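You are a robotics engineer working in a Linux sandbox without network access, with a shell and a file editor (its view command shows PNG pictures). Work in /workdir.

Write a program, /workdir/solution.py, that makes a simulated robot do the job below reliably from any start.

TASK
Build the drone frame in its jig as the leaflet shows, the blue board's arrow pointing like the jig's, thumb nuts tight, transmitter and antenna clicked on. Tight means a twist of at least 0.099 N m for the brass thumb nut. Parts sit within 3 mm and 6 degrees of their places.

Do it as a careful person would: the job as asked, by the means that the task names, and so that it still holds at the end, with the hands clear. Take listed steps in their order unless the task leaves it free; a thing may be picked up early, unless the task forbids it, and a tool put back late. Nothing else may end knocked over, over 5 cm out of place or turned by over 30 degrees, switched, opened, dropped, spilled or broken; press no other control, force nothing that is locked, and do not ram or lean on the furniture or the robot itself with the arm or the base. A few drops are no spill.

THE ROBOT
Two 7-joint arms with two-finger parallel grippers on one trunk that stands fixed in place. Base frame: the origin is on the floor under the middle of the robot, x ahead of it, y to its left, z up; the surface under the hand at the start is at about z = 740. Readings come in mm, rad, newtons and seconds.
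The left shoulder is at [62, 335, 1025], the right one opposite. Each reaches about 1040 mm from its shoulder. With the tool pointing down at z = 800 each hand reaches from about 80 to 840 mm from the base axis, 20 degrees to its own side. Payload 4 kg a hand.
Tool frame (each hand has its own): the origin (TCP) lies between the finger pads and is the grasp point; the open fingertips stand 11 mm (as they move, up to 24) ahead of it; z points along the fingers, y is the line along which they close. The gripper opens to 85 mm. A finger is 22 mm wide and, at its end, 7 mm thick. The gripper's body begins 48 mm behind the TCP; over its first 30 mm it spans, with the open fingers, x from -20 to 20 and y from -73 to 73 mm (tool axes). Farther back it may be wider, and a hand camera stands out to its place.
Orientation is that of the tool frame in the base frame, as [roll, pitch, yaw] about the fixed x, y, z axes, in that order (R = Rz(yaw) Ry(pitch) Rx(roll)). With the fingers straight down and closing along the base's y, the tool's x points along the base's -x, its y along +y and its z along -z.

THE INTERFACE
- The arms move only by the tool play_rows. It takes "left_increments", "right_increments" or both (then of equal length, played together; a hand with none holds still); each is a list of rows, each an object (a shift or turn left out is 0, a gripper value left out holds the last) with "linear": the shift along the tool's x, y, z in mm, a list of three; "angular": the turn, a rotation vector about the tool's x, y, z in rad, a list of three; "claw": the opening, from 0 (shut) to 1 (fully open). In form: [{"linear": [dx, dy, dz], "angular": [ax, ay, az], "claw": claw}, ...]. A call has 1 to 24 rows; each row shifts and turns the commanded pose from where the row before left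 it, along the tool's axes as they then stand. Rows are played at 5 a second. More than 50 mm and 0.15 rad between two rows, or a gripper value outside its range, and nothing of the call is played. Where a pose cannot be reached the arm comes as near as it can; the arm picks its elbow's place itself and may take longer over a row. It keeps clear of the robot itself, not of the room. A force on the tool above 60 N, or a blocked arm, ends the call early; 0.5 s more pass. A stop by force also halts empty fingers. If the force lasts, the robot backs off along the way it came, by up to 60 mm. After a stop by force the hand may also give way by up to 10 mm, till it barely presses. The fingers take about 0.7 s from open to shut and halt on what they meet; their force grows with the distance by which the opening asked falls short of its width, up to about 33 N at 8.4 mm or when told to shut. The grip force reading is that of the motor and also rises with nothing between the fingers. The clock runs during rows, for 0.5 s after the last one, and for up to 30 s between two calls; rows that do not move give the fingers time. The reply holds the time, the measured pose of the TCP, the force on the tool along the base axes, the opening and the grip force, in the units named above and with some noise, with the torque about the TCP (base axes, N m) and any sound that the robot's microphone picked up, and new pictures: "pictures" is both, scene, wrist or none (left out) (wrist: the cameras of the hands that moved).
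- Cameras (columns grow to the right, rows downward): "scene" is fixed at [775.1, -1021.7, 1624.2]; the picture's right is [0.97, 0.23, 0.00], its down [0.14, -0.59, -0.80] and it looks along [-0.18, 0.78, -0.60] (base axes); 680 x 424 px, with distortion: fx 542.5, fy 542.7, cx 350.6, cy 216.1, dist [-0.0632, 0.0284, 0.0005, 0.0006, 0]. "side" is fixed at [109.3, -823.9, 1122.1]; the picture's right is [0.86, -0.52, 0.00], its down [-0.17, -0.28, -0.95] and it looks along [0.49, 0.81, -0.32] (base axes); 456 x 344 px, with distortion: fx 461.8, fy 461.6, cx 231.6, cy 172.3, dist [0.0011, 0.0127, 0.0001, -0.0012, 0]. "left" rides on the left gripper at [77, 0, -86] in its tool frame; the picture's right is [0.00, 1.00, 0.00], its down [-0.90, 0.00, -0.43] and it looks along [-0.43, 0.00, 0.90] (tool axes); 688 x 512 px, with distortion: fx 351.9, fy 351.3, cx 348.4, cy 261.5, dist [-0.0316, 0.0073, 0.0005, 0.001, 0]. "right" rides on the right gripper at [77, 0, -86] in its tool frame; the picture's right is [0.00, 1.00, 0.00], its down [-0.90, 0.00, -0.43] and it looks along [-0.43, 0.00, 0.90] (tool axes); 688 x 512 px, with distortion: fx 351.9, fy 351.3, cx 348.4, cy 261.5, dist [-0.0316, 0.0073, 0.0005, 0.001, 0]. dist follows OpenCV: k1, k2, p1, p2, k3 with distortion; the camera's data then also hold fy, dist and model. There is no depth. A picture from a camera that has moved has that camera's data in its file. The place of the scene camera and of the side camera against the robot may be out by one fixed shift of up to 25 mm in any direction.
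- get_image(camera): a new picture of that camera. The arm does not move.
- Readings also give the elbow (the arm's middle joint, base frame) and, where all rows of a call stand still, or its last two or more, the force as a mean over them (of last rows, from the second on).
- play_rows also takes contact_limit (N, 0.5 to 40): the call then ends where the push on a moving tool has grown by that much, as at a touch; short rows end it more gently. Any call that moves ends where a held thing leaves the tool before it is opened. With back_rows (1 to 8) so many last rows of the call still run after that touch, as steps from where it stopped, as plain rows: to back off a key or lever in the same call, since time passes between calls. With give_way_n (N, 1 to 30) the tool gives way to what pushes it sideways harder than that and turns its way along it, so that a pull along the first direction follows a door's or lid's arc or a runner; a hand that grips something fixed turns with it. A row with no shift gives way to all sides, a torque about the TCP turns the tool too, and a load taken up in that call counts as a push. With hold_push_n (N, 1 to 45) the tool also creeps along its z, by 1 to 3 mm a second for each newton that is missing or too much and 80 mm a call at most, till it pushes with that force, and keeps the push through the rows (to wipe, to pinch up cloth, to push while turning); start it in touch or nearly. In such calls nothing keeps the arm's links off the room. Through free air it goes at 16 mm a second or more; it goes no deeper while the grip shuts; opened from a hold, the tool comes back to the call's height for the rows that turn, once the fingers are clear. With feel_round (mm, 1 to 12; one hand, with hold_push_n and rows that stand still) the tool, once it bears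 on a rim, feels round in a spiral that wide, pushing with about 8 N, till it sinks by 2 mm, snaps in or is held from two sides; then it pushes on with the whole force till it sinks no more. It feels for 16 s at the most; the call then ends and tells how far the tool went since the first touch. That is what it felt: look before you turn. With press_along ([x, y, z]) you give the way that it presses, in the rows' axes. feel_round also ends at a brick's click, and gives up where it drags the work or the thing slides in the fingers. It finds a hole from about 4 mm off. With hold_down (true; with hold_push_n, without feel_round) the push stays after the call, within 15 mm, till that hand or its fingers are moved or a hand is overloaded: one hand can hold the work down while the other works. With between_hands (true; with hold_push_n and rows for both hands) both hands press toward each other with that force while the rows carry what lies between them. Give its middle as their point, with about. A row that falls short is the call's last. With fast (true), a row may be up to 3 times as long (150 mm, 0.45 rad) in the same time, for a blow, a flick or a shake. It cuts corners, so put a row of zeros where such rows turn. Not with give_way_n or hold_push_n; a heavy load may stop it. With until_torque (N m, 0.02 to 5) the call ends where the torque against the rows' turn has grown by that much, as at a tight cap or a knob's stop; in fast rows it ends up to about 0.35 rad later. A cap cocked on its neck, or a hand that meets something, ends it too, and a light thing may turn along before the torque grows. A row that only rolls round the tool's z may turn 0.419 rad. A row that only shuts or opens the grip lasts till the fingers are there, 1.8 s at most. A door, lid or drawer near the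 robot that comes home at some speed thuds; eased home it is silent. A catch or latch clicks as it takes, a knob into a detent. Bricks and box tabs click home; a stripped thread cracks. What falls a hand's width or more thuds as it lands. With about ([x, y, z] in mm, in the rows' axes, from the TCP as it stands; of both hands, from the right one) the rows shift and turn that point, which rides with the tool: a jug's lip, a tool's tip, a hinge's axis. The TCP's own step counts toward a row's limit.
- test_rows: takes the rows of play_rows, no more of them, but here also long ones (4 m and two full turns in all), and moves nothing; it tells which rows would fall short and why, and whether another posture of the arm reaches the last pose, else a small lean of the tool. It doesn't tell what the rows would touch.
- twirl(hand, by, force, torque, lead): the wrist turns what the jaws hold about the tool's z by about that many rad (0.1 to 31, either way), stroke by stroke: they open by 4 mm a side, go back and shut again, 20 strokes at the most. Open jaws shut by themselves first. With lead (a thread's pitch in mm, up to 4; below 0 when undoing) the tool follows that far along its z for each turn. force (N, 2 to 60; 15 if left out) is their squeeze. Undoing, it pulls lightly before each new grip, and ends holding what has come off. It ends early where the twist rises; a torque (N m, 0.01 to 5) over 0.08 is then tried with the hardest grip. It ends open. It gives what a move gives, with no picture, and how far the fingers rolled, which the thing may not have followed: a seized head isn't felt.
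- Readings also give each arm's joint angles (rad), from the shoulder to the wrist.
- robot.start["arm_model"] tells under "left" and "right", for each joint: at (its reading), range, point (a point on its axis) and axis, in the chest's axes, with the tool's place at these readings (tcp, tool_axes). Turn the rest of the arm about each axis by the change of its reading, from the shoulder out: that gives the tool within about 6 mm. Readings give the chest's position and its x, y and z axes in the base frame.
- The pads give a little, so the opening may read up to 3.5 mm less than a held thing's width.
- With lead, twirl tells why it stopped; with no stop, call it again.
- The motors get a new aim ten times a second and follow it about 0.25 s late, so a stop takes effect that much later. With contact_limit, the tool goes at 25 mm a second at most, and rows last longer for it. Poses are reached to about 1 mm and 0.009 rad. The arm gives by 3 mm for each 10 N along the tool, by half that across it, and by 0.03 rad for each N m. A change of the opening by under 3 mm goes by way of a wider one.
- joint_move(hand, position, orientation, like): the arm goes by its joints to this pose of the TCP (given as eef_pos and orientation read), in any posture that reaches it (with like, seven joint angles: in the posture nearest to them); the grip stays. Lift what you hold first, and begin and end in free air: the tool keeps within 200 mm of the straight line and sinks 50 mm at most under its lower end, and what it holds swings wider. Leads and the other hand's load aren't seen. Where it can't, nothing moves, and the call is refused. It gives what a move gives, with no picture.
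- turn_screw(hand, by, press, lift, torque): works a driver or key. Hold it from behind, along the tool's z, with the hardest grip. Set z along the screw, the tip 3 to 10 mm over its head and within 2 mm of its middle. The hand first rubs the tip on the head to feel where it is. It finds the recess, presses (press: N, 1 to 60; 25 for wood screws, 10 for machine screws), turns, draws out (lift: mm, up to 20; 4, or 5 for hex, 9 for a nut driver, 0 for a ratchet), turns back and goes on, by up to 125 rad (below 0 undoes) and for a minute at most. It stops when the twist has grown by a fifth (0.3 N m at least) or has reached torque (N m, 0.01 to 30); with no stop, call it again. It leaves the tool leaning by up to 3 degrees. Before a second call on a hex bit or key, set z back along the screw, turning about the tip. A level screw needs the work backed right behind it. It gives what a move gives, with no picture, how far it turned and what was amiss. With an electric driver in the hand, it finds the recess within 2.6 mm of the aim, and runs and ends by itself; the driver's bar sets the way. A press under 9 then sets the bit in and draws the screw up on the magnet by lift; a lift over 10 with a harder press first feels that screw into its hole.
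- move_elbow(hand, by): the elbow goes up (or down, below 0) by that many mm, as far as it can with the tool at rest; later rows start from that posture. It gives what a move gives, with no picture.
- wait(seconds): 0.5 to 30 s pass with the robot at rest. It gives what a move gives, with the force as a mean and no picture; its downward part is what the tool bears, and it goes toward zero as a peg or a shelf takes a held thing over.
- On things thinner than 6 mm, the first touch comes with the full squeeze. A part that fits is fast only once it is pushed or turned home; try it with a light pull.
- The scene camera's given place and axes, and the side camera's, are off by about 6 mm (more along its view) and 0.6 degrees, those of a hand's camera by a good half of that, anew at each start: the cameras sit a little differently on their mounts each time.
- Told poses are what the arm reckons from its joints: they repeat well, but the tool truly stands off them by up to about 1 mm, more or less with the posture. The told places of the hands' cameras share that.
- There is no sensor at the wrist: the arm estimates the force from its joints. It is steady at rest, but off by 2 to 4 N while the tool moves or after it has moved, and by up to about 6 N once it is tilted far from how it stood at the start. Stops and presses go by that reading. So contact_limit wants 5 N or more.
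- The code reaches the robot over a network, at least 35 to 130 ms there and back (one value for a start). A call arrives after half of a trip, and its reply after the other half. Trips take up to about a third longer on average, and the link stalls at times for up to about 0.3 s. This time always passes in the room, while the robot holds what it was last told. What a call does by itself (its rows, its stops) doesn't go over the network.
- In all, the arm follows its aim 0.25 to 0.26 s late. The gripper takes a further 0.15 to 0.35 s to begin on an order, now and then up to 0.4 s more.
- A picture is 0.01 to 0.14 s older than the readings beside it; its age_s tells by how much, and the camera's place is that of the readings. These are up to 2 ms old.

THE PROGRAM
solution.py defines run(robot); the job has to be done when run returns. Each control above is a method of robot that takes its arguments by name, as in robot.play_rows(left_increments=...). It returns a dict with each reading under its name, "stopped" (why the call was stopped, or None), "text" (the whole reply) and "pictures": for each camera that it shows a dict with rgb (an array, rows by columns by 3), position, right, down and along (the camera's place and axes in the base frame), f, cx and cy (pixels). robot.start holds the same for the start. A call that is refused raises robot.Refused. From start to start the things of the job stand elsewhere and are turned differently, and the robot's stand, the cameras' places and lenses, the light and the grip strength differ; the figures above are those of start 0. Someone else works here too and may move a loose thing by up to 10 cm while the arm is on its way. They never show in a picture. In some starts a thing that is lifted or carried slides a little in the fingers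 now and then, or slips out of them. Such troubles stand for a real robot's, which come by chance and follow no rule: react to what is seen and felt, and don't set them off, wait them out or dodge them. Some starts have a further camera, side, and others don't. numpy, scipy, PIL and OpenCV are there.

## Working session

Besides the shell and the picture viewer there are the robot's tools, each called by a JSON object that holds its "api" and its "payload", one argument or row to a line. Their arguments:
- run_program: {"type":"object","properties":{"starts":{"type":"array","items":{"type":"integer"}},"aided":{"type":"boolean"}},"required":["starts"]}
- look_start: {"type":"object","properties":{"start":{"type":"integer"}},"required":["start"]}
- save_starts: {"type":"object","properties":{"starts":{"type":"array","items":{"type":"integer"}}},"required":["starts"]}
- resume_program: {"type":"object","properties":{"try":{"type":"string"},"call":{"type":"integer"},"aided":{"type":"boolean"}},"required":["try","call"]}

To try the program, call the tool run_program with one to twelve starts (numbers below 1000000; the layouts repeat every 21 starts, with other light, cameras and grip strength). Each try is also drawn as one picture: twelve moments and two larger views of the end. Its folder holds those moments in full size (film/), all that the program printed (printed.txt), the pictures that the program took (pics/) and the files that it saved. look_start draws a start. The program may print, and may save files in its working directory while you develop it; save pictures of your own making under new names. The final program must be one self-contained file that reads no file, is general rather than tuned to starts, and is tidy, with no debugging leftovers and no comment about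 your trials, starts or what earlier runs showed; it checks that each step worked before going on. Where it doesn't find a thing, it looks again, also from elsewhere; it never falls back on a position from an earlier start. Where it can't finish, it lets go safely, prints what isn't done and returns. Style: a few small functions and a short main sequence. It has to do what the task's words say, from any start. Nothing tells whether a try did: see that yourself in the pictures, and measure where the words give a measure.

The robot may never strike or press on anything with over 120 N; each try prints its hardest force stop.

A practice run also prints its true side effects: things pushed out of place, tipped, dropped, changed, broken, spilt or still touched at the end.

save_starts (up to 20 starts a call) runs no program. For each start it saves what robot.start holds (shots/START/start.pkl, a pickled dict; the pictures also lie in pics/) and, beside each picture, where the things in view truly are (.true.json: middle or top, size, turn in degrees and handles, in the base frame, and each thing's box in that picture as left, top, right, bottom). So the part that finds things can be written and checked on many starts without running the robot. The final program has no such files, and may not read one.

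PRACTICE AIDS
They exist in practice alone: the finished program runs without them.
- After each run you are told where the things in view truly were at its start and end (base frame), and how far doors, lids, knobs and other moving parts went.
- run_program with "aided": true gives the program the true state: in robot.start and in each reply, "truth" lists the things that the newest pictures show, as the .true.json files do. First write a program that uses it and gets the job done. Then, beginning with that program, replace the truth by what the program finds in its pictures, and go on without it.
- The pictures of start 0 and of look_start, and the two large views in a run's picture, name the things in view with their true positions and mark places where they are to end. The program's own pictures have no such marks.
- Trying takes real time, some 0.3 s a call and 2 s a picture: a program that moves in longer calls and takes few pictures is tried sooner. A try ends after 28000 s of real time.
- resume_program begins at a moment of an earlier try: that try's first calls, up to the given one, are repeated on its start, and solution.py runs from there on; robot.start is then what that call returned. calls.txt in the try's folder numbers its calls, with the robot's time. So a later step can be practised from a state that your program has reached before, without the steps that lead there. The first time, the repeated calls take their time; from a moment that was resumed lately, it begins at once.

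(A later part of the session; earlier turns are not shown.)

```bash
cd /workdir && cat src/a_geometry.py src/b_parts.py
```

```text
"""Builds the drone frame in its jig, step by step as the leaflet shows.

Every part has a small solid model. Parts are found by their colours in the hand cameras' pictures and
located by fitting the model's edges. Poses are 4 x 4 matrices; lengths are in mm, angles in rad.
"""
from functools import cache, cached_property
from itertools import product

import cv2
import numpy as np
from scipy.spatial.transform import Rotation

X, Y, Z = np.eye(3)
RANDOM = np.random.default_rng(0)


class Failed(Exception):
    """A step did not work."""


# ---------------------------------------------------------------- poses

def pose(position=(0, 0, 0), rotvec=(0, 0, 0)):
    out = np.eye(4)
    out[:3, :3] = cv2.Rodrigues(np.array(rotvec, float))[0]
    out[:3, 3] = position
    return out


def turn(rotvec):
    return pose(rotvec=rotvec)


def inverse(frame):
    out = np.eye(4)
    out[:3, :3] = frame[:3, :3].T
    out[:3, 3] = -frame[:3, 3] @ frame[:3, :3]
    return out


def apply(frame, points):
    return np.asarray(points, float) @ frame[:3, :3].T + frame[:3, 3]


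def nudged(frame, step):
    """The frame shifted by step[:3] and turned by step[3:] about its own origin."""
    out = turn(step[3:]) @ frame
    out[:3, 3] = frame[:3, 3] + step[:3]
    return out


def difference(goal, frame):
    """The step that nudges frame onto goal."""
    spin = Rotation.from_matrix(goal[:3, :3] @ frame[:3, :3].T).as_rotvec()
    return np.r_[goal[:3, 3] - frame[:3, 3], spin]


def norm(vectors):
    return np.linalg.norm(vectors, axis=-1)


def unit(vectors):
    return vectors / (norm(vectors)[..., None] + 1e-9)


def wrapped(angle):
    return (angle + np.pi) % (2 * np.pi) - np.pi


def swing(start, end):
    """The shortest turn from one direction to another."""
    return unit(np.cross(start, end)) * np.arccos(np.clip(start @ end, -1, 1))


def tilt(frame):
    return np.arccos(np.clip(frame[2, 2], -1, 1))


# ---------------------------------------------------------------- solid models

def block(paint, x, y, half_x, half_y, low, high, corner=0.0):
    return paint, (x, y, half_x, half_y, corner, low, high)


def rod(paint, x, y, radius, low, high):
    return block(paint, x, y, radius, radius, low, high, radius)


def mirrored(solid, signs=((1, 1), (1, -1))):
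    paint, (x, y, *rest) = solid
    return [(paint, (a * x, b * y, *rest)) for a, b in signs]


CORNERS = np.array([(1, 1), (-1, 1), (-1, -1), (1, -1)])


def fourfold(solid):
    return mirrored(solid, CORNERS)


def arrow(paint, y, z, tail, neck, tip, shaft, head):
    side = [(tail, shaft), (neck, shaft), (neck, head)]
    outline = [(x, -w) for x, w in side] + [(tip, 0)] + side[::-1]
    return paint, np.array([(x, y + w, z) for x, w in outline], float)


def spread(length, step, least=0):
    """Evenly spaced fractions of a length."""
    count = max(least, int(length / step + 0.63))
    return (np.arange(count) + 0.5) / max(count, 1)


def outline(solid, step):
    """Points round a solid's ground plan, and their outward normals."""
    x, y, half_x, half_y, corner = solid[:5]
    hubs = (x, y) + CORNERS * (half_x - corner, half_y - corner)
    points, normals = [], []
    for k in range(4):
        arc = (k + spread(corner * np.pi / 2, step, 3 * (corner > 1))) * np.pi / 2
        along = spread(norm(hubs[k] - hubs[k - 1]), step)[:, None]
        angles = np.r_[np.full(len(along), k * np.pi / 2), arc]
        normals.append(np.c_[np.cos(angles), np.sin(angles)])
        centres = np.r_[hubs[k - 1] + along * (hubs[k] - hubs[k - 1]), np.tile(hubs[k], (len(arc), 1))]
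        points.append(centres + corner * normals[-1])
    return np.vstack(points), np.vstack(normals)


def plan_distance(solids, x, y):
    """Signed distance from the solids' ground plans."""
    dx = np.abs(x - solids[:, 0]) - solids[:, 2] + solids[:, 4]
    dy = np.abs(y - solids[:, 1]) - solids[:, 3] + solids[:, 4]
    return np.hypot(np.maximum(dx, 0), np.maximum(dy, 0)) + np.minimum(np.maximum(dx, dy), 0) - solids[:, 4]


def distance(solids, points):
    """Signed distance of each point from the nearest solid."""
    flat = plan_distance(solids, points[:, :1], points[:, 1:2])
    up = np.maximum(solids[:, 5] - points[:, 2:], points[:, 2:] - solids[:, 6])
    return (np.hypot(np.maximum(flat, 0), np.maximum(up, 0)) + np.minimum(np.maximum(flat, up), 0)).min(1)


def hidden(solids, points, eye):
    """Tells for each point whether a solid lies between it and the eye."""
    rays = eye - points + 1e-9
    low = np.c_[solids[:, :2] - solids[:, 2:4], solids[:, 5]]
    high = np.c_[solids[:, :2] + solids[:, 2:4], solids[:, 6]]
    enter, leave = 0.0, 1.0
    for k in range(3):
        a, b = ((side[:, k] - points[:, k, None]) / rays[:, k, None] for side in (low, high))
        enter, leave = np.maximum(enter, np.minimum(a, b)), np.minimum(leave, np.maximum(a, b))
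    i, j = np.nonzero(enter < leave)
    start, ray = points[i, :2], rays[i, :2]
    nearest = ((solids[j, :2] - start) * ray).sum(1) / (ray * ray).sum(1)
    out = np.zeros(len(points), bool)
    for t in (np.clip(nearest, enter[i, j], leave[i, j]), (enter[i, j] + leave[i, j]) / 2):
        out[i[plan_distance(solids[j], *(start + t[:, None] * ray).T) < 0]] = True
    return out


class Shape:
    """A rigid thing made of upright rounded blocks, with holes and printed arrows."""

    def __init__(self, pieces, arrows=(), step=2.0):
        self.pieces, self.arrows = pieces, arrows
        self.solids = np.array([solid for paint, solid in pieces if paint != "hole"], float)
        rims = [self.rim(paint, solid, top, step) for paint, solid in pieces if paint for top in (1, 0)]
        self.rims = np.vstack([np.zeros((0, 10))] + rims + [self.printed(corners, step) for _, corners in arrows])
        self.flanks = np.array([(*(s[:2] + signs * (s[2:4] - s[4])), s[5] + f * (s[6] - s[5]), s[4], *signs)
                                for s in (np.array(solid) for paint, solid in pieces if paint not in (None, "hole"))
                                for signs in CORNERS for f in spread(s[6] - s[5], step, 1)] * 2)
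        self.skin = np.vstack([np.c_[ring, np.full(len(ring), z)] for s in self.solids
                               for ring in [outline(s, 5)[0]]
                               for z in np.linspace(s[5], s[6], 2 + int((s[6] - s[5]) / 5))])
        self.middle = (self.skin.min(0) + self.skin.max(0)) / 2
        self.radius = norm(self.skin - self.middle).max()
        self.height = self.solids[:, 6].max()

    @cached_property
    def patches(self):
        """Some points on each paint, and some on the upper edges."""
        found = {"edge": [self.rims[self.rims[:, 8] > 0, :3] + 0.15 * self.rims[self.rims[:, 8] > 0, 6:9]]}
        holes = np.array([solid for paint, solid in self.pieces if paint == "hole"]).reshape(-1, 7)
        for paint, solid in self.pieces:
            ring, normals = outline(solid, 2)
            plan = solid[:2] + RANDOM.uniform(-1, 1, (int(solid[2] * solid[3]), 2)) * solid[2:4]
            plan = plan[plan_distance(np.array([solid]), *plan.T) < -0.5]
            points = np.vstack([np.c_[plan, np.full(len(plan), solid[6] + 0.15)]]
                               + [np.c_[ring + 0.1 * normals, np.full(len(ring), z)]
                                  for z in np.arange(solid[5] + 1.5, solid[6] - 1, 3)])
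            points = points[(distance(self.solids, points) > 0) & (distance(self.solids, points + 4 * Z) > 0)
                            & (plan_distance(holes, points[:, :1], points[:, 1:2]) > 0.5).all(1)]
            for ink, corners in self.arrows:
                inked = np.array([cv2.pointPolygonTest(np.float32(corners[:, :2]), p[:2], False) > 0 for p in points])
                found.setdefault(ink, []).append(points[inked > 0])
                points = points[inked == 0]
            if paint not in (None, "hole"):
                found.setdefault(paint, []).append(points)
        return {paint: RANDOM.permutation(np.vstack(points))[:70 if paint == "edge" else 35]
                for paint, points in found.items()}

    def rim(self, paint, solid, top, step):
        """Rows of point, tangent, way out of the material and weight along an upper or lower edge."""
        ring, normals = outline(solid, step)
        ones, up = np.ones(len(ring)), 2 * top - 1
        points = np.c_[ring, solid[5 + top] * ones]
        out = np.c_[-normals if paint == "hole" else normals, up * ones]
        weight = (2 if paint == "hole" else 1) * (1 if solid[5 + top] else 0.3)
        rows = np.c_[points, -normals[:, 1], normals[:, 0], 0 * ones, out, weight * ones]
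        if paint == "hole":
            return rows
        rows[distance(self.solids, points + out * 0.1) < 0, 8] *= -1
        return rows[distance(self.solids, points + out * (0.1, 0.1, -0.1)) > 0]

    @staticmethod
    def printed(corners, step):
        return np.array([(*(a + f * (b - a)), *unit(b - a), *Z, 1) for a, b in zip(corners, np.roll(corners, 1, 0))
                         for f in spread(norm(b - a), step * 0.7)])

    def edges(self, eye):
        """The rims, and the upright outlines as they are seen from eye; those not there have no weight."""
        hubs, radius, signs = self.flanks[:, :3], self.flanks[:, 3], self.flanks[:, 4:]
        to_eye = eye[:2] - hubs[:, :2]
        side = np.repeat((1, -1), len(hubs) // 2)
        angle = np.arctan2(to_eye[:, 1], to_eye[:, 0]) + side * np.arccos(np.minimum(radius / norm(to_eye), 1))
        out = np.c_[np.cos(angle), np.sin(angle), 0 * angle]
        steep = np.minimum(1.4 * norm(to_eye) / norm(eye - hubs), 1)
        weight = (out[:, :2] * signs >= 0).all(1) * (norm(to_eye) > radius + 5) * steep
        flanks = np.c_[hubs + radius[:, None] * out, np.tile(Z, (len(hubs), 1)), out, weight]
        return np.vstack([self.rims, flanks])


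# ---------------------------------------------------------------- the kit

TABLE = 740.0
BED = 23.5
STUD = np.array([42.0, 21.0])
PIN = 15.25
ENDS = ((1, 1), (-1, 1))


def motor_arm(paint):
    return Shape([block("grey", 34, 0, 54, 6.29, 0, 5, 2), rod("hole", 0, 0, 2.1, 0, 5), rod("hole", -15, 0, 1.7, 0, 5),
                  rod("metal", 88.1, 0, 14.9, 0, 5), rod(paint, 88.1, 0, 13.85, 8.2, 20.7),
                  rod("orange", 88.1, 0, 11.8, 20.7, 20.8), rod("metal", 88.1, 0, 2.5, 20.8, 34),
                  block("black", 47, 0, 27, 2.95, 5, 5.9),
                  block("black", 28.05, 0, 4.1, 6.43, 0, 5.9), block("black", 58.1, 0, 4.1, 6.43, 0, 5.9)])


SHAPES = {
    "jig": Shape([block("white", 0, 0, 125.3, 112.8, 0, 9, 10.5), block("grey", 0, 0, 68, 17.85, 9, BED),
                  *mirrored(block("grey", 76.5, 0, 9.1, 33.2, 9, BED), ENDS),
                  *mirrored(block("grey", 83.55, 0, 2.85, 34, 9, 28.5), ENDS),
                  *mirrored(block("grey", 86.45, 0, 0.15, 34.2, 9, 30), ENDS),
                  *fourfold(block("grey", 76.5, 31.85, 9.1, 2.15, 9, 28.5)),
                  *fourfold(block("grey", 76.9, 34.05, 9.5, 0.15, 9, 30)),
                  *fourfold(rod("grey", 99.05, 88.85, 10.9, 9, 26.6))],
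                 [arrow("orange", -85.4, 9, -30.2, 2.9, 30, 7.3, 20.6),
                  arrow("orange", 0, 9, 92, 108.1, 121.7, 3.6, 10.4)], step=4),
    "leaflet": Shape([block(None, 0, 150, 214, 150, -120, 0), block("red", -164, 137, 9, 7, 0, 0.1),
                      block("brass", -133, 84, 7, 7, 0, 0.1), block("teal", 21, 61, 8, 5, 0, 0.1),
                      block("teal", 143, 46, 8, 5, 0, 0.1)]),
    "bottom plate": Shape([block("black", 0, 0, 80.1, 29, 0, 3, 6), *fourfold(rod("metal", *STUD, 2, 3, 49.6)),
                           *fourfold(rod("metal", 32.36, 9.51, 1.35, 3, 6.8))]),
    "orange arm": motor_arm("orange"),
    "silver arm": motor_arm("metal"),
    "middle plate": Shape([block("grey", 0, 0, 79.1, 28.1, 0, 2, 5.4), *fourfold(rod("hole", *STUD, 2.1, 0, 2)),
                           *fourfold(rod("brass", PIN, PIN, 1.95, 2, 21.2)),
                           *mirrored(rod("metal", -66, 10, 1.44, 2, 8.1))]),
    "transmitter": Shape([block("metal", 0, 0, 13.1, 14.1, 0, 10, 2.45), rod("brass", -5, 0, 2.5, 10, 15.5),
                          *mirrored(rod("hole", 0, 10, 1.7, 0, 10))], step=1.5),
    "red board": Shape([block("red", 0, 0, 20.6, 20.6, 0, 6.5, 4.35), *fourfold(rod("hole", PIN, PIN, 2.05, 0, 6.5))]),
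    "blue board": Shape([block("blue", 0, 0, 19.46, 19.46, 3.1, 5, 3), block("metal", -16, 0, 3.54, 4.27, 5, 7),
                         *fourfold(rod("white", PIN, PIN, 3.8, 0, 7.5)), *fourfold(rod("hole", PIN, PIN, 2.2, 0, 7.5)),
                         *mirrored(block("white", 0, 16.5, 9, 3, 3.1, 7.7))],
                        [arrow("white", 0, 5.1, -6.24, 5.87, 16.08, 2.77, 7.74)]),
    "spacer": Shape([rod("purple", 0, 0, 5.45, 0, 30), rod("hole", 0, 0, 2.17, 0, 30)], step=1.2),
    "camera": Shape([*mirrored(rod("orange", 0, 21, 8.4, 0, 18)), *mirrored(rod("hole", 0, 21, 5.93, 0, 18)),
                     *mirrored(block("orange", 15, 13.55, 8.86, 2.83, 0, 18)), block("black", 13, 0, 8.9, 10.75, 0.5, 19),
                     block(None, 27.5, 0, 5, 6.5, 3.5, 16.5)], step=1.5),
    "top plate": Shape([block("grey", 0, 0, 52.1, 28.1, 0, 2, 5.4), block("teal", 0, 0, 26.07, 18.15, 2, 3, 0.5),
                        *fourfold(rod("hole", *STUD, 2.1, 0, 2))]),
    "nut": Shape([rod("brass", 0, 0, 7.75, 3.3, 10.5), rod("brass", 0, 0, 5, 0, 3.3), rod("hole", 0, 0, 2.2, 0, 10.5)],
                 step=1.2),
    "antenna": Shape([rod("brass", 0, 0, 5.9, 0, 12.8), rod("black", 0, 0, 1.86, 12.8, 44),
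                      rod("red", 0, 0, 7.9, 44, 56.3)], step=1.5),
}


def fingertip(gap):
    """How far the fingertips stand ahead of the TCP."""
    return np.sqrt(57.5 ** 2 - (gap / 2 - 5.7) ** 2) - 32.9


@cache
def gripper(gap, whole=True):
    """The hand in the tool frame, or just as much of it as its own camera sees."""
    tip, inner = fingertip(gap), gap / 2
    pieces = [piece for half_x, near, far, low, high in (
        (11, inner, inner + 7.3, tip - 37.5, tip), (7.5, inner + 7, inner + 13, tip - 22, tip - 6.5),
        (8, inner + 7, inner + 17, tip - 38, tip - 22),
        (14, inner + 1, inner + 23, tip - 44, tip - 37), (15, inner + 3, inner + 32, tip - 56, tip - 44),
        (20, inner + 4, min(inner + 42, 73), -60, tip - 52), (20, 0, 60, -100, -48))
        for piece in mirrored(block(None, 0, (near + far) / 2, half_x, (far - near) / 2, low, high))]
    body = [rod(None, 0, 0, 45, -260, -100), block(None, 68, 0, 31, 22, -165, -82), block(None, -43, 0, 12, 20, -120, -82)]
    return Shape(pieces + body * whole)
```

```bash
cd /workdir && cat src/c_vision.py src/d_finding.py
```

```text
# ---------------------------------------------------------------- measuring

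class Guess:
    """A pose, with what was known of it before the newest pictures."""

    def __init__(self, place, shift, spin):
        self.expect(shift, spin, place)

    def expect(self, shift, spin, place=None):
        self.pose = self.expected = self.pose if place is None else place
        self.trust = np.r_[np.ones(3) * shift, np.ones(3) * spin] ** -2.0


class Thing(Guess):
    """A thing of some kind. Parts that are built into the frame are measured as one with their base."""

    def __init__(self, kind, place, shift=10.0, spin=0.2):
        super().__init__(place, shift, spin)
        self.kind, self.shape, self.base = kind, SHAPES[kind], self

    @property
    def middle(self):
        return apply(self.pose, self.shape.middle)

    def near(self, things, room=40):
        return [other for other in things
                if other is not self and norm(other.middle - self.middle) < other.shape.radius + self.shape.radius + room]


def camera_pose(picture):
    axes = np.transpose([picture[name] for name in ("right", "down", "along")])
    return pose(picture["position"], Rotation.from_matrix(axes).as_rotvec())


HUES = {"orange": (18, 11, 0.62), "brass": (45, 11, 0.42), "red": (356, 12, 0.55), "purple": (277, 22, 0.3),
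        "blue": (220, 18, 0.48), "teal": (170, 20, 0.3), "wood": (29, 10, 0.25)}
PAINTS = [*HUES, "black", "metal", "grey", "white", "edge"]


def paint_maps(rgb, lab):
    """Takes colours in which the table is (1, 1, 1)."""
    def over(values, limit, width):
        return np.clip((values - limit) / width + 0.5, 0, 1)

    hue, saturation, value = cv2.split(cv2.cvtColor(rgb, cv2.COLOR_RGB2HSV))
    maps = [over(-np.abs((hue - middle + 180) % 360 - 180), -half, 6) * over(saturation, least, 0.16)
            * over(value, 0.22, 0.1) for middle, half, least in HUES.values()]
    plain = over(-saturation, -0.3, 0.16)
    slope = np.hypot(*(norm(cv2.Sobel(lab, cv2.CV_32F, *order)) for order in ((1, 0), (0, 1))))
    maps += [over(-value, -0.58, 0.3) * over(-saturation * value, -0.14, 0.1), plain, plain * over(value, 0.55, 0.3),
             plain * over(value, 1.05, 0.5), cv2.GaussianBlur(over(slope, 20, 24), (0, 0), 1.2)]
    return np.uint8(100 * np.stack(maps, -1))


class View:
    """A hand camera's picture without its distortion."""

    def __init__(self, hand, picture):
        self.hand, self.told = hand, camera_pose(picture)
        self.tool, self.fingers = self.told @ inverse(hand.mount), gripper(round(hand.gap), False)
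        self.error = Guess(pose(), 0.05, 0.0003)
        self.focal, self.centre = np.array([picture["f"], picture["fy"]]), np.array([picture["cx"], picture["cy"]])
        lens = np.r_[np.c_[np.diag(self.focal), self.centre], [Z]]
        self.size = np.array(picture["rgb"].shape[1::-1])
        grid = cv2.initUndistortRectifyMap(lens, np.array(picture["dist"], float), None, lens, self.size, cv2.CV_32FC1)
        self.rgb = cv2.remap(picture["rgb"], *grid, cv2.INTER_CUBIC)
        self.lab = cv2.GaussianBlur(cv2.cvtColor(self.rgb / np.float32(255), cv2.COLOR_RGB2Lab), (0, 0), 0.6)

    @cached_property
    def paints(self):
        """How much each pixel looks like each paint, from 0 to 100; the fingers' own pixels tell nothing."""
        maps = paint_maps(cv2.GaussianBlur(self.rgb / np.float32(self.hand.grey), (0, 0), 0.7), self.lab)
        coarse = np.stack(np.meshgrid(*(np.arange(1.5, side, 4) for side in self.size)), -1)
        back = inverse(self.tool)
        covered = hidden(self.fingers.solids, apply(back, self.spot(coarse.reshape(-1, 2), 0)),
                         apply(back, self.camera[:3, 3]))
        covered = cv2.dilate(np.uint8(covered).reshape(coarse.shape[:2]), np.ones((3, 3)))
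        covered[[0, -1]] = covered[:, [0, -1]] = 1
        maps[cv2.resize(covered, self.size, interpolation=cv2.INTER_NEAREST) > 0] = 25
        return maps

    def paint_at(self, points, paint):
        column, row = np.moveaxis(np.clip(self.pixels(points) + 0.5, 0, self.size - 1).astype(int), -1, 0)
        return self.paints[row, column, PAINTS.index(paint)] / 100

    @property
    def camera(self):
        return self.told @ self.hand.mounting.pose @ self.error.pose

    def pixels(self, points):
        local = apply(inverse(self.camera), points)
        return local[..., :2] / np.maximum(local[..., 2:], 1) * self.focal + self.centre

    def spot(self, pixels, height):
        """Where the rays through these pixels reach that height."""
        eye, pixels = self.camera[:3, 3], np.atleast_2d(pixels)
        rays = apply(self.camera, np.c_[(pixels - self.centre) / self.focal, np.ones(len(pixels))]) - eye
        return eye + rays * (height - eye[2]) / np.minimum(rays[:, 2:], -1e-3)

    def sees(self, points, things=()):
        seen = (np.abs(self.pixels(points) - self.size / 2) < self.size / 2 - 8).all(1)
        for place, shape in [(self.tool, self.fingers)] + [(thing.pose, thing.shape) for thing in things]:
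            back = inverse(place)
            seen[seen] = ~hidden(shape.solids, apply(back, points[seen]), apply(back, self.camera[:3, 3]))
        return seen

    def edges(self, thing, others, reach):
        """The thing's visible edge points and, across each, the offset and clearness of the nearest edge seen."""
        rows = thing.shape.edges(apply(inverse(thing.pose), self.camera[:3, 3]))
        rows = rows[rows[:, 9] > 0]
        rows = rows[self.sees(apply(thing.pose, rows[:, :3] + 0.15 * rows[:, 6:9]), [thing, *others])]
        points = apply(thing.pose, rows[:, :3])
        pixels = self.pixels(points)
        along = unit(self.pixels(apply(thing.pose, rows[:, :3] + 0.1 * rows[:, 3:6])) - pixels)
        across = along[:, ::-1] * (1, -1)
        steps = np.arange(-reach - 1.5, reach + 1.6, 0.5)
        lines = pixels[:, None] + steps[:, None] * across[:, None]
        profile = sum(sample(self.lab, lines + k * along[:, None]) for k in (-1, 0, 1)) / 3
        slope = norm(profile[:, 2:] - profile[:, :-2])
        before, here, after, steps = slope[:, :-2], slope[:, 1:-1], slope[:, 2:], steps[2:-2]
        merit = (here >= before) * (here > after) * np.sqrt(here) * np.exp(-1.4 * (steps / reach) ** 2)
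        best = np.arange(len(rows)), merit.argmax(1)
        bend = np.minimum(before[best] - 2 * here[best] + after[best], -1e-6)
        offset = steps[best[1]] + np.clip((before[best] - after[best]) / bend, -1, 1) / 4
        return points, across, rows[:, 9], offset, (merit[best] > 0) * np.clip(here[best] / 4 - 0.2, 0, 1)

    def levers(self, points, across):
        """How the points move across their edges in the picture when they move in the room."""
        camera = self.camera
        local = apply(inverse(camera), points)
        flat = across * self.focal / local[:, 2:]
        return np.c_[flat, -(flat * local[:, :2]).sum(1) / local[:, 2]] @ camera[:3, :3].T


def sample(image, pixels):
    if not pixels.size:
        return np.zeros(pixels.shape[:2] + image.shape[2:])
    return cv2.remap(image, pixels.astype(np.float32), None, cv2.INTER_CUBIC, borderMode=cv2.BORDER_REPLICATE)


def fit(things, views, others=(), reaches=(8, 5, 3, 2, 2)):
    """Moves the things, and the cameras as far as they are in doubt, until the models' edges lie on those seen."""
    guesses = list(dict.fromkeys([thing.base for thing in things] + [view.error for view in views]
                                 + [view.hand.mounting for view in views]))
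    slots = dict(zip(guesses, np.arange(6 * len(guesses)).reshape(-1, 6)))
    everything = list(dict.fromkeys([*things, *others]))
    neighbours = {thing: thing.near(everything) for thing in things}
    seats = {thing: inverse(thing.base.pose) @ thing.pose for thing in everything if thing.base is not thing}
    for reach in reaches:
        trust = np.concatenate([guess.trust for guess in guesses])
        normal, pull = np.diag(trust), trust * np.concatenate([difference(g.expected, g.pose) for g in guesses])
        for view, thing in product(views, things):
            points, across, weight, offset, clearness = view.edges(thing, neighbours[thing], reach)
            levers, camera = view.levers(points, across), view.camera
            by_camera = -np.c_[levers @ camera[:3, :3], np.cross(points - camera[:3, 3], levers) @ camera[:3, :3]]
            rows = np.c_[levers, np.cross(points - thing.base.pose[:3, 3], levers), by_camera, by_camera]
            weight = weight * clearness / (1 + (4 * offset / reach) ** 2)
            index = np.r_[slots[thing.base], slots[view.error], slots[view.hand.mounting]]
            normal[np.ix_(index, index)] += rows.T @ (rows * weight[:, None])
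            pull[index] += rows.T @ (weight * offset)
        step = np.linalg.solve(normal, pull)
        for guess in guesses:
            guess.pose = nudged(guess.pose, step[slots[guess]])
        for thing, seat in seats.items():
            thing.pose = thing.base.pose @ seat


def agreement(thing, views, others=()):
    """The share of the thing's visible edges that the pictures bear out."""
    found = [view.edges(thing, thing.near(others), 4)[2:] for view in views]
    weight, offset, clearness = np.hstack(found)
    return (weight * np.minimum(2 * clearness, 1) * np.exp(-offset ** 2 / 1.5)).sum() / (weight.sum() + 5)


# ---------------------------------------------------------------- finding

def table_colour(views):
    colours = np.vstack([view.rgb[:300:6, ::6].reshape(-1, 3) for view in views]).astype(float)
    plain = (np.ptp(colours, axis=1) < 0.3 * colours.max(1)) & (colours.max(1) > 0.6 * np.median(colours))
    return np.median(colours[plain], axis=0)


# For each kind: the paint that gives it away, and the least and greatest half width of a patch of it.
MARKS = {"jig": ("orange", 7, 17), "spacer": ("purple", 2.5, 9), "top plate": ("teal", 4, 24), "red board": ("red", 9, 30),
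         "blue board": ("blue", 2.5, 24), "antenna": ("red", 4, 13), "nut": ("brass", 3, 12),
         "camera": ("orange", 3, 14), "orange arm": ("orange", 8, 20), "silver arm": ("orange", 1.2, 16),
         "middle plate": ("brass", 0.8, 4.5), "transmitter": ("brass", 0.8, 5), "bottom plate": ("black", 11, 45)}


def seeds(kind, view, known):
    """Spots where a thing of this kind may show its telling paint."""
    paint, thinnest, thickest = MARKS[kind]
    mask = cv2.morphologyEx(np.uint8(view.paints[..., PAINTS.index(paint)] > 35), cv2.MORPH_CLOSE, np.ones((7, 7)))
    depth = cv2.distanceTransform(mask, cv2.DIST_L2, 3)
    smooth = cv2.GaussianBlur(depth, (0, 0), 2)
    rows, columns = np.nonzero((smooth == cv2.dilate(smooth, np.ones((17, 17)))) & (depth > 0))
    spots = view.spot(np.c_[columns, rows], TABLE + 4 + SHAPES[kind].patches[paint][:, 2].mean())
    widths = depth[rows, columns] * apply(inverse(view.camera), spots)[:, 2] / view.focal[0]
    spots = spots[(widths > thinnest) & (widths < thickest) & on_bench(spots)]
    return spots[view.sees(spots, [thing for thing in known if thing.kind not in ("jig", "top plate")])]


def on_bench(points):
    return (points[..., 0] > 200) & (points[..., 0] < 1080) & (np.abs(points[..., 1]) < 700)


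def resemblance(shape, places, views):
    """For each pose, how well the pictures show the shape's paints and edges there."""
    shares = []
    for paint, points in shape.patches.items():
        points = points @ places[:, :3, :3].transpose(0, 2, 1) + places[:, None, :3, 3]
        shares += [np.mean([view.paint_at(points, paint).mean(1) for view in views], 0)] * (1 + (paint == "edge"))
    return np.exp(np.log(np.add(shares, 0.05)).mean(0))


def shaken(shape, places, spread):
    count = len(places)
    size = spread * RANDOM.uniform(0.2, 1.3, (count, 1)) * np.where(RANDOM.random((count, 1)) < 0.5, 1, (1, 1, 0, 0, 0, 1))
    step = RANDOM.normal(size=(count, 6)) * size
    out = places.copy()
    out[:, :3, :3] = Rotation.from_rotvec(step[:, 3:] / shape.radius).as_matrix() @ places[:, :3, :3]
    out[:, :3, 3] += step[:, :3] + (places[:, :3, :3] - out[:, :3, :3]) @ shape.middle
    return out


def lowest(shape, places):
    return places[..., 2, 3] + (places[..., 2, :3] @ shape.skin[::3].T).min(-1)


def search(kind, eye, spot, views, count=1000, chains=8, brood=20):
    """The pose at which a thing that shows its telling paint on the ray from eye to spot fits the pictures best."""
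    shape, marks = SHAPES[kind], SHAPES[kind].patches[MARKS[kind][0]]
    leans = np.repeat([0, 0, 0, 0, 0.1, 0.25] + ([0.8, np.pi / 2] if shape.radius < 38 else [0.2, 0.3]), count // chains)
    angles = np.c_[RANDOM.uniform(-np.pi, np.pi, count), leans, RANDOM.uniform(-np.pi, np.pi, count)]
    places = np.tile(pose(), (count, 1, 1))
    places[:, :3, :3] = Rotation.from_euler("zxz", angles).as_matrix()
    heights = TABLE + RANDOM.choice([0, 0, 9, 11, BED], count) - lowest(shape, places)
    marks = np.einsum("nij,nj->ni", places[:, :3, :3], RANDOM.choice(marks, count))
    places[:, :3, 3] = eye + np.outer(heights + marks[:, 2] - eye[2], spot - eye) / (spot - eye)[2] - marks
    for spread in np.geomspace(2 + shape.radius / 8, 0.7, 14):
        scores = resemblance(shape, places, views) * (lowest(shape, places) > TABLE - 6) * (places[:, 2, 2] + 12) / 13
        scores = scores.reshape(chains, -1)
        best = places.reshape(chains, -1, 4, 4)[np.arange(chains), scores.argmax(1)]
        if scores.max() < 0.3 - spread / 100:
            break
        places = shaken(shape, np.repeat(best, brood, 0), spread)
        places[::brood] = best
    return best[scores.max(1).argmax()], scores.max()


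def likeness(thing, views, others=()):
    """From 0 to 1: how well the pictures show this thing at its pose, as far as nothing hides it."""
    shares = []
    for paint, points in thing.shape.patches.items():
        points = apply(thing.pose, points)
        seen = np.concatenate([view.paint_at(points[view.sees(points, [thing, *thing.near(others)])], paint)
                               for view in views])
        shares.append((seen.sum() + 1) / (len(seen) + 2))
    return agreement(thing, views, others) * np.exp(np.log(shares).mean())


def oriented(thing, views, others=()):
    """Of the poses that look nearly alike, the one that fits best."""
    flips = [turn(Z * np.pi * k / 2) for k in range(4)] + [pose(2 * thing.shape.middle, X * np.pi)]
    rivals = [Thing(thing.kind, thing.pose @ flip, 8, 3 / thing.shape.radius) for flip in flips]
    return max((rival for rival in rivals if tilt(rival.pose) < 2), key=lambda rival: likeness(rival, views, others))


def detect(kind, count, views, known):
    """Up to so many things of this kind that the pictures show, besides the known things."""
    found, tried = [], []
    for eye, spot in [(view.camera[:3, 3], spot) for view in views for spot in seeds(kind, view, known)]:
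        sure = distinct([thing for score, thing in found if score > 0.55], known)
        if len(sure) >= count:
            break
        if any(norm(spot - other) < 3 + 2 * MARKS[kind][1] for other in tried) or clearance(spot[None], sure)[0] < 2:
            continue
        tried.append(spot)
        near = sorted((view for view in views if view.sees(spot[None])[0]), key=lambda v: norm(v.camera[:3, 3] - spot))
        place, rough = search(kind, eye, spot, near[:3])
        if rough > 0.35:
            thing = oriented(Thing(kind, place), near[:3], known)
            fit([thing], near[:4], known, (8, 6, 4, 3, 2, 2))
            thing = oriented(thing, near[:3], known)
            found.append((likeness(thing, near[:4], known) * (thing.pose[2, 2] + 5) / 6, thing))
            trace("candidate", thing, rough, found[-1][0], len(near))
    return distinct([thing for score, thing in sorted(found, key=lambda pair: -pair[0]) if score > 0.25], known)[:count]


def distinct(things, known):
    """Those of the things that rest near the table and don't stick in a known or an earlier one."""
    kept = []
    for thing in things:
        skin = apply(thing.pose, thing.shape.skin)
        if abs(skin[:, 2].min() - TABLE - 25) < 33 and (clearance(skin, [*known, *kept]) < -0.7).mean() < 0.4 \
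                and all(norm(thing.middle - other.middle) > 0.6 * thing.shape.radius
                        for other in [*known, *kept] if abs(other.shape.radius - thing.shape.radius) < 1):
            kept.append(thing)
    return kept


def find_leaflet(jig, views):
    places = np.array([jig.pose @ pose((x, y, 0), Z * yaw) @ turn(X * np.pi / 3)
                       for x, y, yaw in product(range(-200, 201, 7), range(125, 260, 5), np.linspace(-0.14, 0.14, 9))])
    views = [view for view in views if view.sees(apply(jig.pose, [(0, 230, 60)]))[0]]
    return Thing("leaflet", places[resemblance(SHAPES["leaflet"], places, views).argmax()])


def clearance(points, things):
    """Each point's distance from the nearest of the things."""
    return np.min([np.full(len(points), 99.0)] + [distance(thing.shape.solids, apply(inverse(thing.pose), points))
                   for thing in things if norm(points - thing.middle).min() < thing.shape.radius + 30], axis=0)
```

```bash
cd /workdir && cat src/e_hand.py p_survey.py off.py t_det.py t_cal.py truth.py
```

```text
# ---------------------------------------------------------------- moving

DOWN = turn(X * np.pi)
CRUISE = TABLE + 175
WRIST, REACH = 309.5, 724.0


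def upright(position, yaw, lean=(0, 0, 0)):
    """A tool pose with the fingers down and the camera on the side that yaw points to, then leaned."""
    return pose(position, lean) @ turn(Z * yaw) @ DOWN


def attitude(tool):
    """The position, yaw and lean that make this tool pose."""
    lean = swing(-Z, tool[:3, 2])
    level = turn(-lean) @ tool
    return np.r_[tool[:3, 3], np.arctan2(level[1, 0], level[0, 0]), lean]


def raised(frame, by):
    return pose(Z * by) @ frame


class Hand:
    """One arm. Its aim is the pose it was last told; tool is the pose it reads."""

    def __init__(self, robot, side):
        self.robot, self.side = robot, side
        self.note(robot.start)
        model = robot.start["arm_model"][side]
        self.shoulder = np.add(robot.start["chest position"], model["point"][1])
        self.sense = np.sign(model["axis"][6][2])
        self.aim, self.claw, self.fence = self.tool, 1.0, 720.0
        self.mount = inverse(self.tool) @ camera_pose(robot.start["pictures"][side])
        self.mounting = Guess(pose(), 1e-4, 1e-6)

    def note(self, reply):
        position, angles, self.gap, self.force, self.joints = (np.array(reply[f"{self.side}_{name}"])[()] for name in (
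            "eef_pos", "orientation", "finger_gap", "wrist_force", "joint angles"))
        self.tool = pose(position, Rotation.from_euler("xyz", angles).as_rotvec())
        self.reply = reply

    def play(self, poses, **options):
        """Goes through the poses, one a row. Tells whether nothing stopped it."""
        for first in range(0, len(poses), 24):
            rows = []
            for goal in poses[first:first + 24]:
                step, self.aim = difference(inverse(self.aim) @ goal, pose()), goal
                rows.append({"linear": step[:3].round(4).tolist(), "angular": step[3:].round(6).tolist(),
                             "claw": self.claw})
            self.note(self.robot.play_rows(**{f"{self.side}_increments": rows}, **options))
            trace("play", self, len(rows), options)
            if self.reply["stopped"] or norm(difference(self.aim, self.tool) * (1, 1, 1, 200, 200, 200)) > 15:
                self.aim = self.tool
                return False
        return True

    def line(self, goal, stride=45.0):
        step = difference(goal, self.aim)
        count = int(max(norm(step[:3]) / stride, norm(step[3:]) / 0.14)) + 1
        return [nudged(self.aim, step * (k + 1) / count) for k in range(count)]

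    def move(self, goal, within=None):
        """Goes straight to the goal through free air; if asked, corrects until it is that near."""
        for _ in range(8 if within else 1):
            if not self.play(self.line(goal)):
                raise Failed(f"the {self.side} arm was stopped")
            self.aim = nudged(self.aim, difference(self.tool, self.aim) * np.repeat((0.55, 0.2), 3))
            if norm(difference(goal, self.tool)[:2]) < (within or 0):
                break

    def azimuth(self, point):
        return np.arctan2(point[1] - self.shoulder[1], point[0] - self.shoulder[0])

    def stretch(self, tool):
        return norm(tool[..., :3, 3] - WRIST * tool[..., :3, 2] - self.shoulder)

    def drawn_in(self, tool):
        """The pose, pulled toward the shoulder if it is out of reach."""
        inward = unit((self.shoulder - tool[:3, 3]) * (1, 1, 0))
        return pose(inward * max(self.stretch(tool) - REACH, 0)) @ tool

    def travel(self, goal):
        """Goes up, over and down to the goal, this side of the fence, turning the way that the wrist can."""
        start, end = attitude(self.aim), attitude(goal)
        roll = self.sense * self.joints[6] - self.azimuth(end) + self.azimuth(start)
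        end[3] = start[3] + wrapped(roll + end[3] - start[3]) - roll
        stops = np.array([start] * 3 + [end] * 3)
        if norm(end[:2] - start[:2]) > 80 or norm(end[3:] - start[3:]) > 0.3:
            stops[1:5, 2] = np.maximum(stops[1:5, 2], CRUISE)
            stops[2:4, 0] = np.minimum(stops[2:4, 0], self.fence)
        poses = []
        for a, b in zip(stops, stops[1:]):
            count = int(np.ceil(max(norm(b[:3] - a[:3]) / 45, (abs(b[3] - a[3]) + norm(b[4:] - a[4:])) / 0.145)))
            poses += [self.drawn_in(upright(p[:3], p[3], p[4:])) for p in np.linspace(a, b, count + 1)[1:]]
        if not self.play(poses):
            raise Failed(f"the {self.side} arm does not get there")
        self.aim = nudged(self.aim, difference(self.tool, self.aim) * np.repeat((0.7, 0.4), 3))

    def open(self, gap):
        self.claw = float(np.clip(gap / 85, 0, 1))
        self.play([self.aim] * 2)

    def look(self):
        self.play([self.aim])
        picture = self.robot.get_image(camera=self.side)["pictures"][self.side]
        trace("picture", self, picture)
        return View(self, picture)

    def look_at(self, point, away, yaw=0.0):
        """Takes a picture of a point from that far, leaning outward as much as the reach demands."""
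        for lean in np.arange(0, 1, 0.1):
            tool = upright((0, 0, 0), yaw, lean * unit(np.cross(point - self.shoulder, Z)))
            tool = pose(point - apply(tool, self.mount[:3, 3] + away * unit(Z - 0.2 * X))) @ tool
            if self.stretch(tool) < REACH - 30 and tool[0, 3] < self.fence + 0.5 * (tool[2, 3] - CRUISE):
                break
        self.travel(tool)
        return self.look()

def run(robot):
    hands = [Hand(robot, s) for s in ("left", "right")]
    park = lambda h: h.travel(upright((380, h.shoulder[1] * 1.5, 980), 0))
    for h in hands: park(h)
    views = []
    for h in hands:
        sg = np.sign(h.shoulder[1])
        mine = [h.look_at(np.array([x, sg * y, TABLE]), 335) for x, y in ((400, 470), (620, 470), (850, 470), (850, 280), (620, 280), (850, 95), (620, 95), (400, 95), (400, 280))]
        h.grey = table_colour(mine)
        views += mine
        park(h)
    jig = detect("jig", views)[0][1]
    trace("jig", jig)
    for h in hands:
        point = jig.middle + 50 * unit((h.shoulder - jig.middle) * (1, 1, 0))
        for yaw, away in ((-2, 250), (0, 230), (2, 250)):
            h.look_at(point, away, h.azimuth(point) + yaw)
        park(h)
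# offline helpers
import sol, pickle, glob, types, time
from sol import *
from rect import pack
sol.trace=lambda *a: None
fmt=sol._fmt
def views(run, which=None, hands=None):
    hands={} if hands is None else hands; out=[]
    fs=sorted(glob.glob(f'/workdir/runs/{run}/v[0-9]*.pkl')) if which is None else [f'/workdir/runs/{run}/v{i:03d}.pkl' for i in which]
    for f in fs:
        d=pickle.load(open(f,'rb')); p=d['picture']; p['rgb']=cv2.imdecode(p['rgb'],1)
        h=hands.setdefault(d['side'],Hand.__new__(Hand))
        if not hasattr(h,'side'):
            h.side=d['side']; h.mount=d['mount']; h.mounting=Guess(d['mounting'],1e-4,1e-6); h.shoulder=np.array([61,335 if h.side=='left' else -335,1025.]); h.grey=d.get('grey')
        h.gap=d['gap']; out.append(View(h,p))
    return out
def bgr(v,gamma=0.8): return (255*(v.rgb/255)**gamma).astype(np.uint8)[...,::-1].copy()
def overlay(v,things,others=(),centre=None,half=None,size=400):
    if half is None: A=np.array([[size/688,0,0],[0,size/688,0]]); wh=(size,size*512//688)
    else:
        c=v.pixels(things[0].middle if centre is None else centre); s=size/2/half; A=np.array([[s,0,size/2-s*c[0]],[0,s,size/2-s*c[1]]]); wh=(size,size)
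    im=cv2.warpAffine(bgr(v),A,wh,flags=cv2.INTER_CUBIC)
    for t in things:
        pts=v.edges(t,t.near([*things,*others]),2)[0]
        for p in v.pixels(pts): cv2.circle(im,tuple(np.int32((p@A[:,:2].T+A[:,2])*16)),9,(0,255,0),-1,cv2.LINE_AA,4)
    return im
def grid(ims,n,out='/workdir/view/a.png'): pack([ims[i:i+n] for i in range(0,len(ims),n)],out)
def surveyed(s,run='009'):
    vs=views(f'{run}_start{s}'); k,m=pickle.load(open(f'/workdir/view/det{s}.pkl','rb'))
    for h,p in zip((vs[0].hand,vs[6].hand),m): h.grey=table_colour([v for v in vs if v.hand is h]); h.mounting.expect(1e-4,1e-6,p)
    for v in vs: v.error.expect(.4,.001)
    return vs,[Thing(*a) for a in k]
def surveyed2(s):
    vs=views(f'010_start{s}'); k,m=pickle.load(open(f'/workdir/view/cal{s}.pkl','rb'))
    for h,p in zip((vs[0].hand,vs[9].hand),m): h.grey=table_colour([v for v in vs[:18] if v.hand is h]); h.mounting.expect(1e-4,1e-6,p)
    for v in vs: v.error.expect(.6,.002)
    return vs,[Thing(*a) for a in k]
from off import *
import sys
from truth import things
NAMES={'bottom plate':'bottom plate','middle plate':'middle plate','top plate':'top plate','orange arm':'orange motor arm','silver arm':'silver motor arm','spacer':'purple spacer','red board':'red speed controller','blue board':'blue flight controller','camera':'orange camera','nut':'brass thumb nut'}
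COUNT={'orange arm':2,'silver arm':2,'spacer':4,'nut':4}
for s in map(int,sys.argv[1:]):
    vs,k=surveyed2(s) if s>114 else surveyed(s); t0=time.time(); jig=k[0]
    known=[jig,find_leaflet(jig,vs)]; out=[f"{s} leaflet {fmt(known[1].pose[:2,3].round())} {time.time()-t0:.0f}s"]; ims=[]
    for kind in list(MARKS)[1:]:
        cands=[]; sol.trace=lambda w,*a: cands.append(a)
        n=COUNT.get(kind,1); f=detect(kind,n,vs,known); known+=f
        tr=[np.array(t['centre']) for t in things(s%21) if t['name']==NAMES.get(kind)]
        miss=[c for c in tr if min([norm(c-t.middle) for t in f]+[99])>(4 if s>114 else 6)]
        sc={id(a[0]):a[2] for a in cands}; false=max([a[2] for a in cands if all(norm(a[0].middle-t.middle)>t.shape.radius for t in f)]+[0])
        out.append(f"{kind[:3]} "+' '.join(f'{sc[id(t)]*100:.0f}'+(f't{np.degrees(tilt(t.pose)):.0f}' if tilt(t.pose)>.1 else '') for t in f)+f'|{false*100:.0f}'+(f' MISS {fmt(miss)} {fmt([min(f,key=lambda t:norm(t.middle-miss[0])).middle.round()] if f else [])}' if miss else '')+(' SHORT' if len(f)<n else ''))
    print('; '.join(out),f'{time.time()-t0:.0f}s',flush=True)
    pickle.dump([(t.kind,t.pose) for t in known],open(f'view/known{s}.pkl','wb'))
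from off import *
ims=[]
for s in (115,116,118,120,121,123,124,126):
    vs=views(f'010_start{s}')
    line=[l for l in open(f'runs/010_start{s}/log.txt') if ' jig <' in l][-1]; x,y=map(float,line.split('[')[1].split()[:2])
    out=[];ms=[]
    for cal in (vs[18:21],vs[21:24]):
        h=cal[0].hand; jig=Thing('jig',pose((x,y,TABLE),-Z*np.pi/2),(10,10,.5),(.002,.002,.1))
        h.mounting.expect((3,3,6),0.006)
        fit([jig],cal,(),(20,20,14,14,10,8,5,3,2,2))
        h.mounting.expect(1e-4,1e-6); ms.append(h.mounting.pose)
        res=[np.median(abs(v.edges(jig,(),2)[3])) for v in cal]
        out.append(f"{fmt(jig.pose)} {fmt(difference(h.mounting.pose,pose()))} {fmt(np.mean(res))}")
    print(s,*out)
    pickle.dump(([('jig',jig.pose)],ms),open(f'view/cal{s}.pkl','wb'))
    g=np.stack(np.meshgrid(np.arange(1080,180,-2.),np.arange(720,-720,-2.),[TABLE],indexing='ij'),-1)[:,:,0]
    best=np.full(g.shape[:2],1e9); im=np.zeros((*g.shape[:2],3),np.uint8)
    for v in vs[:18]:
        d=norm(g[...,:2]-v.camera[:2,3]+(60,0))+1e6*(v.paint_at(g,'teal')==.25)*(v.paint_at(g,'red')==.25)
        m=d<best; best[m]=d[m]; im[m]=sample(bgr(v),v.pixels(g))[m]
    for x in range(700,1000,100): cv2.line(im,(0,(1080-x)//2),(30,(1080-x)//2),(0,255,255)); cv2.putText(im,str(x),(32,(1080-x)//2+4),0,.4,(0,255,255))
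    for y in range(-600,700,200): cv2.line(im,((720-y)//2,0),((720-y)//2,30),(0,255,255)); cv2.putText(im,str(y),((720-y)//2+2,12),0,.4,(0,255,255))
    if s in (115,118,121,123): ims.append(im)
grid(ims,2)
import json,glob
def things(s):
    th={}
    for f in glob.glob(f'/workdir/shots/{s}/pics/*.true.json'):
        for t in json.load(open(f))['things']:
            th[(t['name'],tuple(t['centre']))]=t
    return [th[k] for k in sorted(th)]
```

View /workdir/start0/pics/000_scene.png

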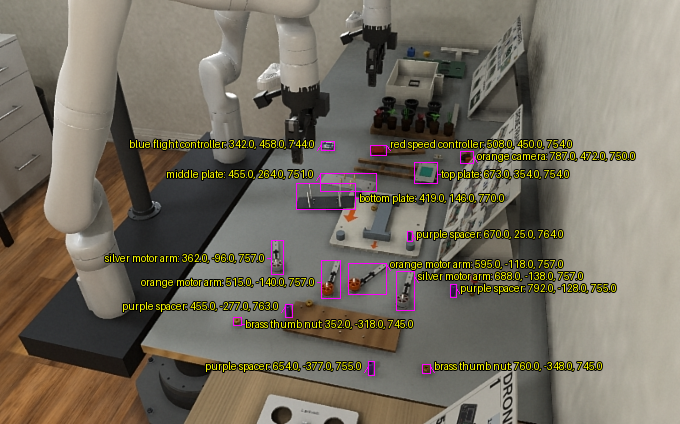

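```bash
cd /workdir && export OMP_NUM_THREADS=1 OPENBLAS_NUM_THREADS=1 && ls view | head -80 && ls runs && time python t_cal.py
```

```text
a.png
b.png
c.png
cal115.pkl
cal116.pkl
cal118.pkl
cal120.pkl
cal121.pkl
cal123.pkl
cal124.pkl
cal126.pkl
det105.pkl
det105.png
det106.pkl
det106.png
det107.pkl
det107.png
det108.pkl
det108.png
det109.pkl
det109.png
det110.pkl
det110.png
det111.pkl
det111.png
det112.pkl
det112.png
det113.pkl
det113.png
det114.pkl
det114.png
known112.pkl
known113.pkl
known115.pkl
known116.pkl
known118.pkl
known120.pkl
known121.pkl
known123.pkl
known124.pkl
known126.pkl
sheet0.png
sheet12.png
sheet16.png
sheet4.png
sheet8.png
002_start1
003_start2
005_start2
006_start2
007_start2
007_start6
008_start6
009_start105
009_start106
009_start107
009_start108
009_start109
009_start110
009_start111
009_start112
009_start113
009_start114
010_start115
010_start116
010_start117
010_start118
010_start120
010_start121
010_start122
010_start123
010_start124
010_start126
115 [638.12 50.30 740.05 y-89.5 t-0.0,-0.1] (-4.15 0.53 5.22 -0.01 -0.09 0.06) 0.17 [638.76 49.38 739.93 y-89.9 t-0.0,-0.1] (-0.46 2.89 -7.66 0.12 0.01 -0.03) 0.18
116 [638.40 50.20 740.04 y-89.8 t-0.1,0.1] (2.05 -1.43 3.33 -0.10 -0.02 -0.08) 0.23 [636.75 50.53 740.02 y-89.9 t-0.1,0.1] (-0.21 0.40 4.21 -0.52 -0.07 -0.06) 0.19
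118 [639.38 51.24 740.00 y-89.8 t0.1,-0.1] (0.30 -0.61 -2.09 0.26 0.15 0.01) 0.20 [637.35 50.58 739.99 y-90.1 t0.0,-0.0] (-2.80 -0.87 -2.99 0.02 0.10 0.06) 0.15
120 [638.79 49.42 739.94 y-90.1 t0.0,-0.1] (-2.36 2.09 -1.80 -0.33 -0.18 -0.17) 0.19 [638.60 51.58 739.95 y-89.7 t0.0,-0.1] (4.65 1.77 -3.83 0.01 -0.01 -0.06) 0.27
121 [589.40 0.51 739.95 y-90.1 t-0.0,-0.0] (1.39 1.46 0.13 -0.18 0.02 0.08) 0.16 [586.61 1.10 739.94 y-89.4 t-0.1,-0.0] (0.14 1.93 -3.82 -0.15 0.11 -0.05) 0.17
123 [638.66 -50.35 739.98 y-90.0 t0.1,0.1] (-5.56 2.11 4.10 -0.03 -0.00 0.02) 0.19 [637.50 -48.15 740.00 y-89.6 t0.0,0.1] (-0.74 -0.03 -1.00 -0.04 0.03 -0.04) 0.18
124 [638.66 1.41 740.05 y-89.6 t0.1,0.0] (1.85 -1.58 3.97 -0.05 0.11 -0.03) 0.18 [638.02 0.75 740.04 y-89.7 t0.0,-0.0] (1.78 -4.58 -2.18 -0.00 0.04 0.02) 0.23
126 [587.87 98.59 739.98 y-90.2 t-0.1,-0.0] (-1.24 1.73 -0.40 0.02 0.06 0.10) 0.22 [588.51 100.76 739.94 y-89.9 t-0.1,0.0] (-1.26 3.84 -0.69 -0.04 -0.10 0.07) 0.22/workdir/sol.py:359: RuntimeWarning: invalid value encountered in cast
  return np.uint8(100 * np.stack(maps, -1))

real	1m36.589s
user	1m38.231s
sys	0m0.901s
```

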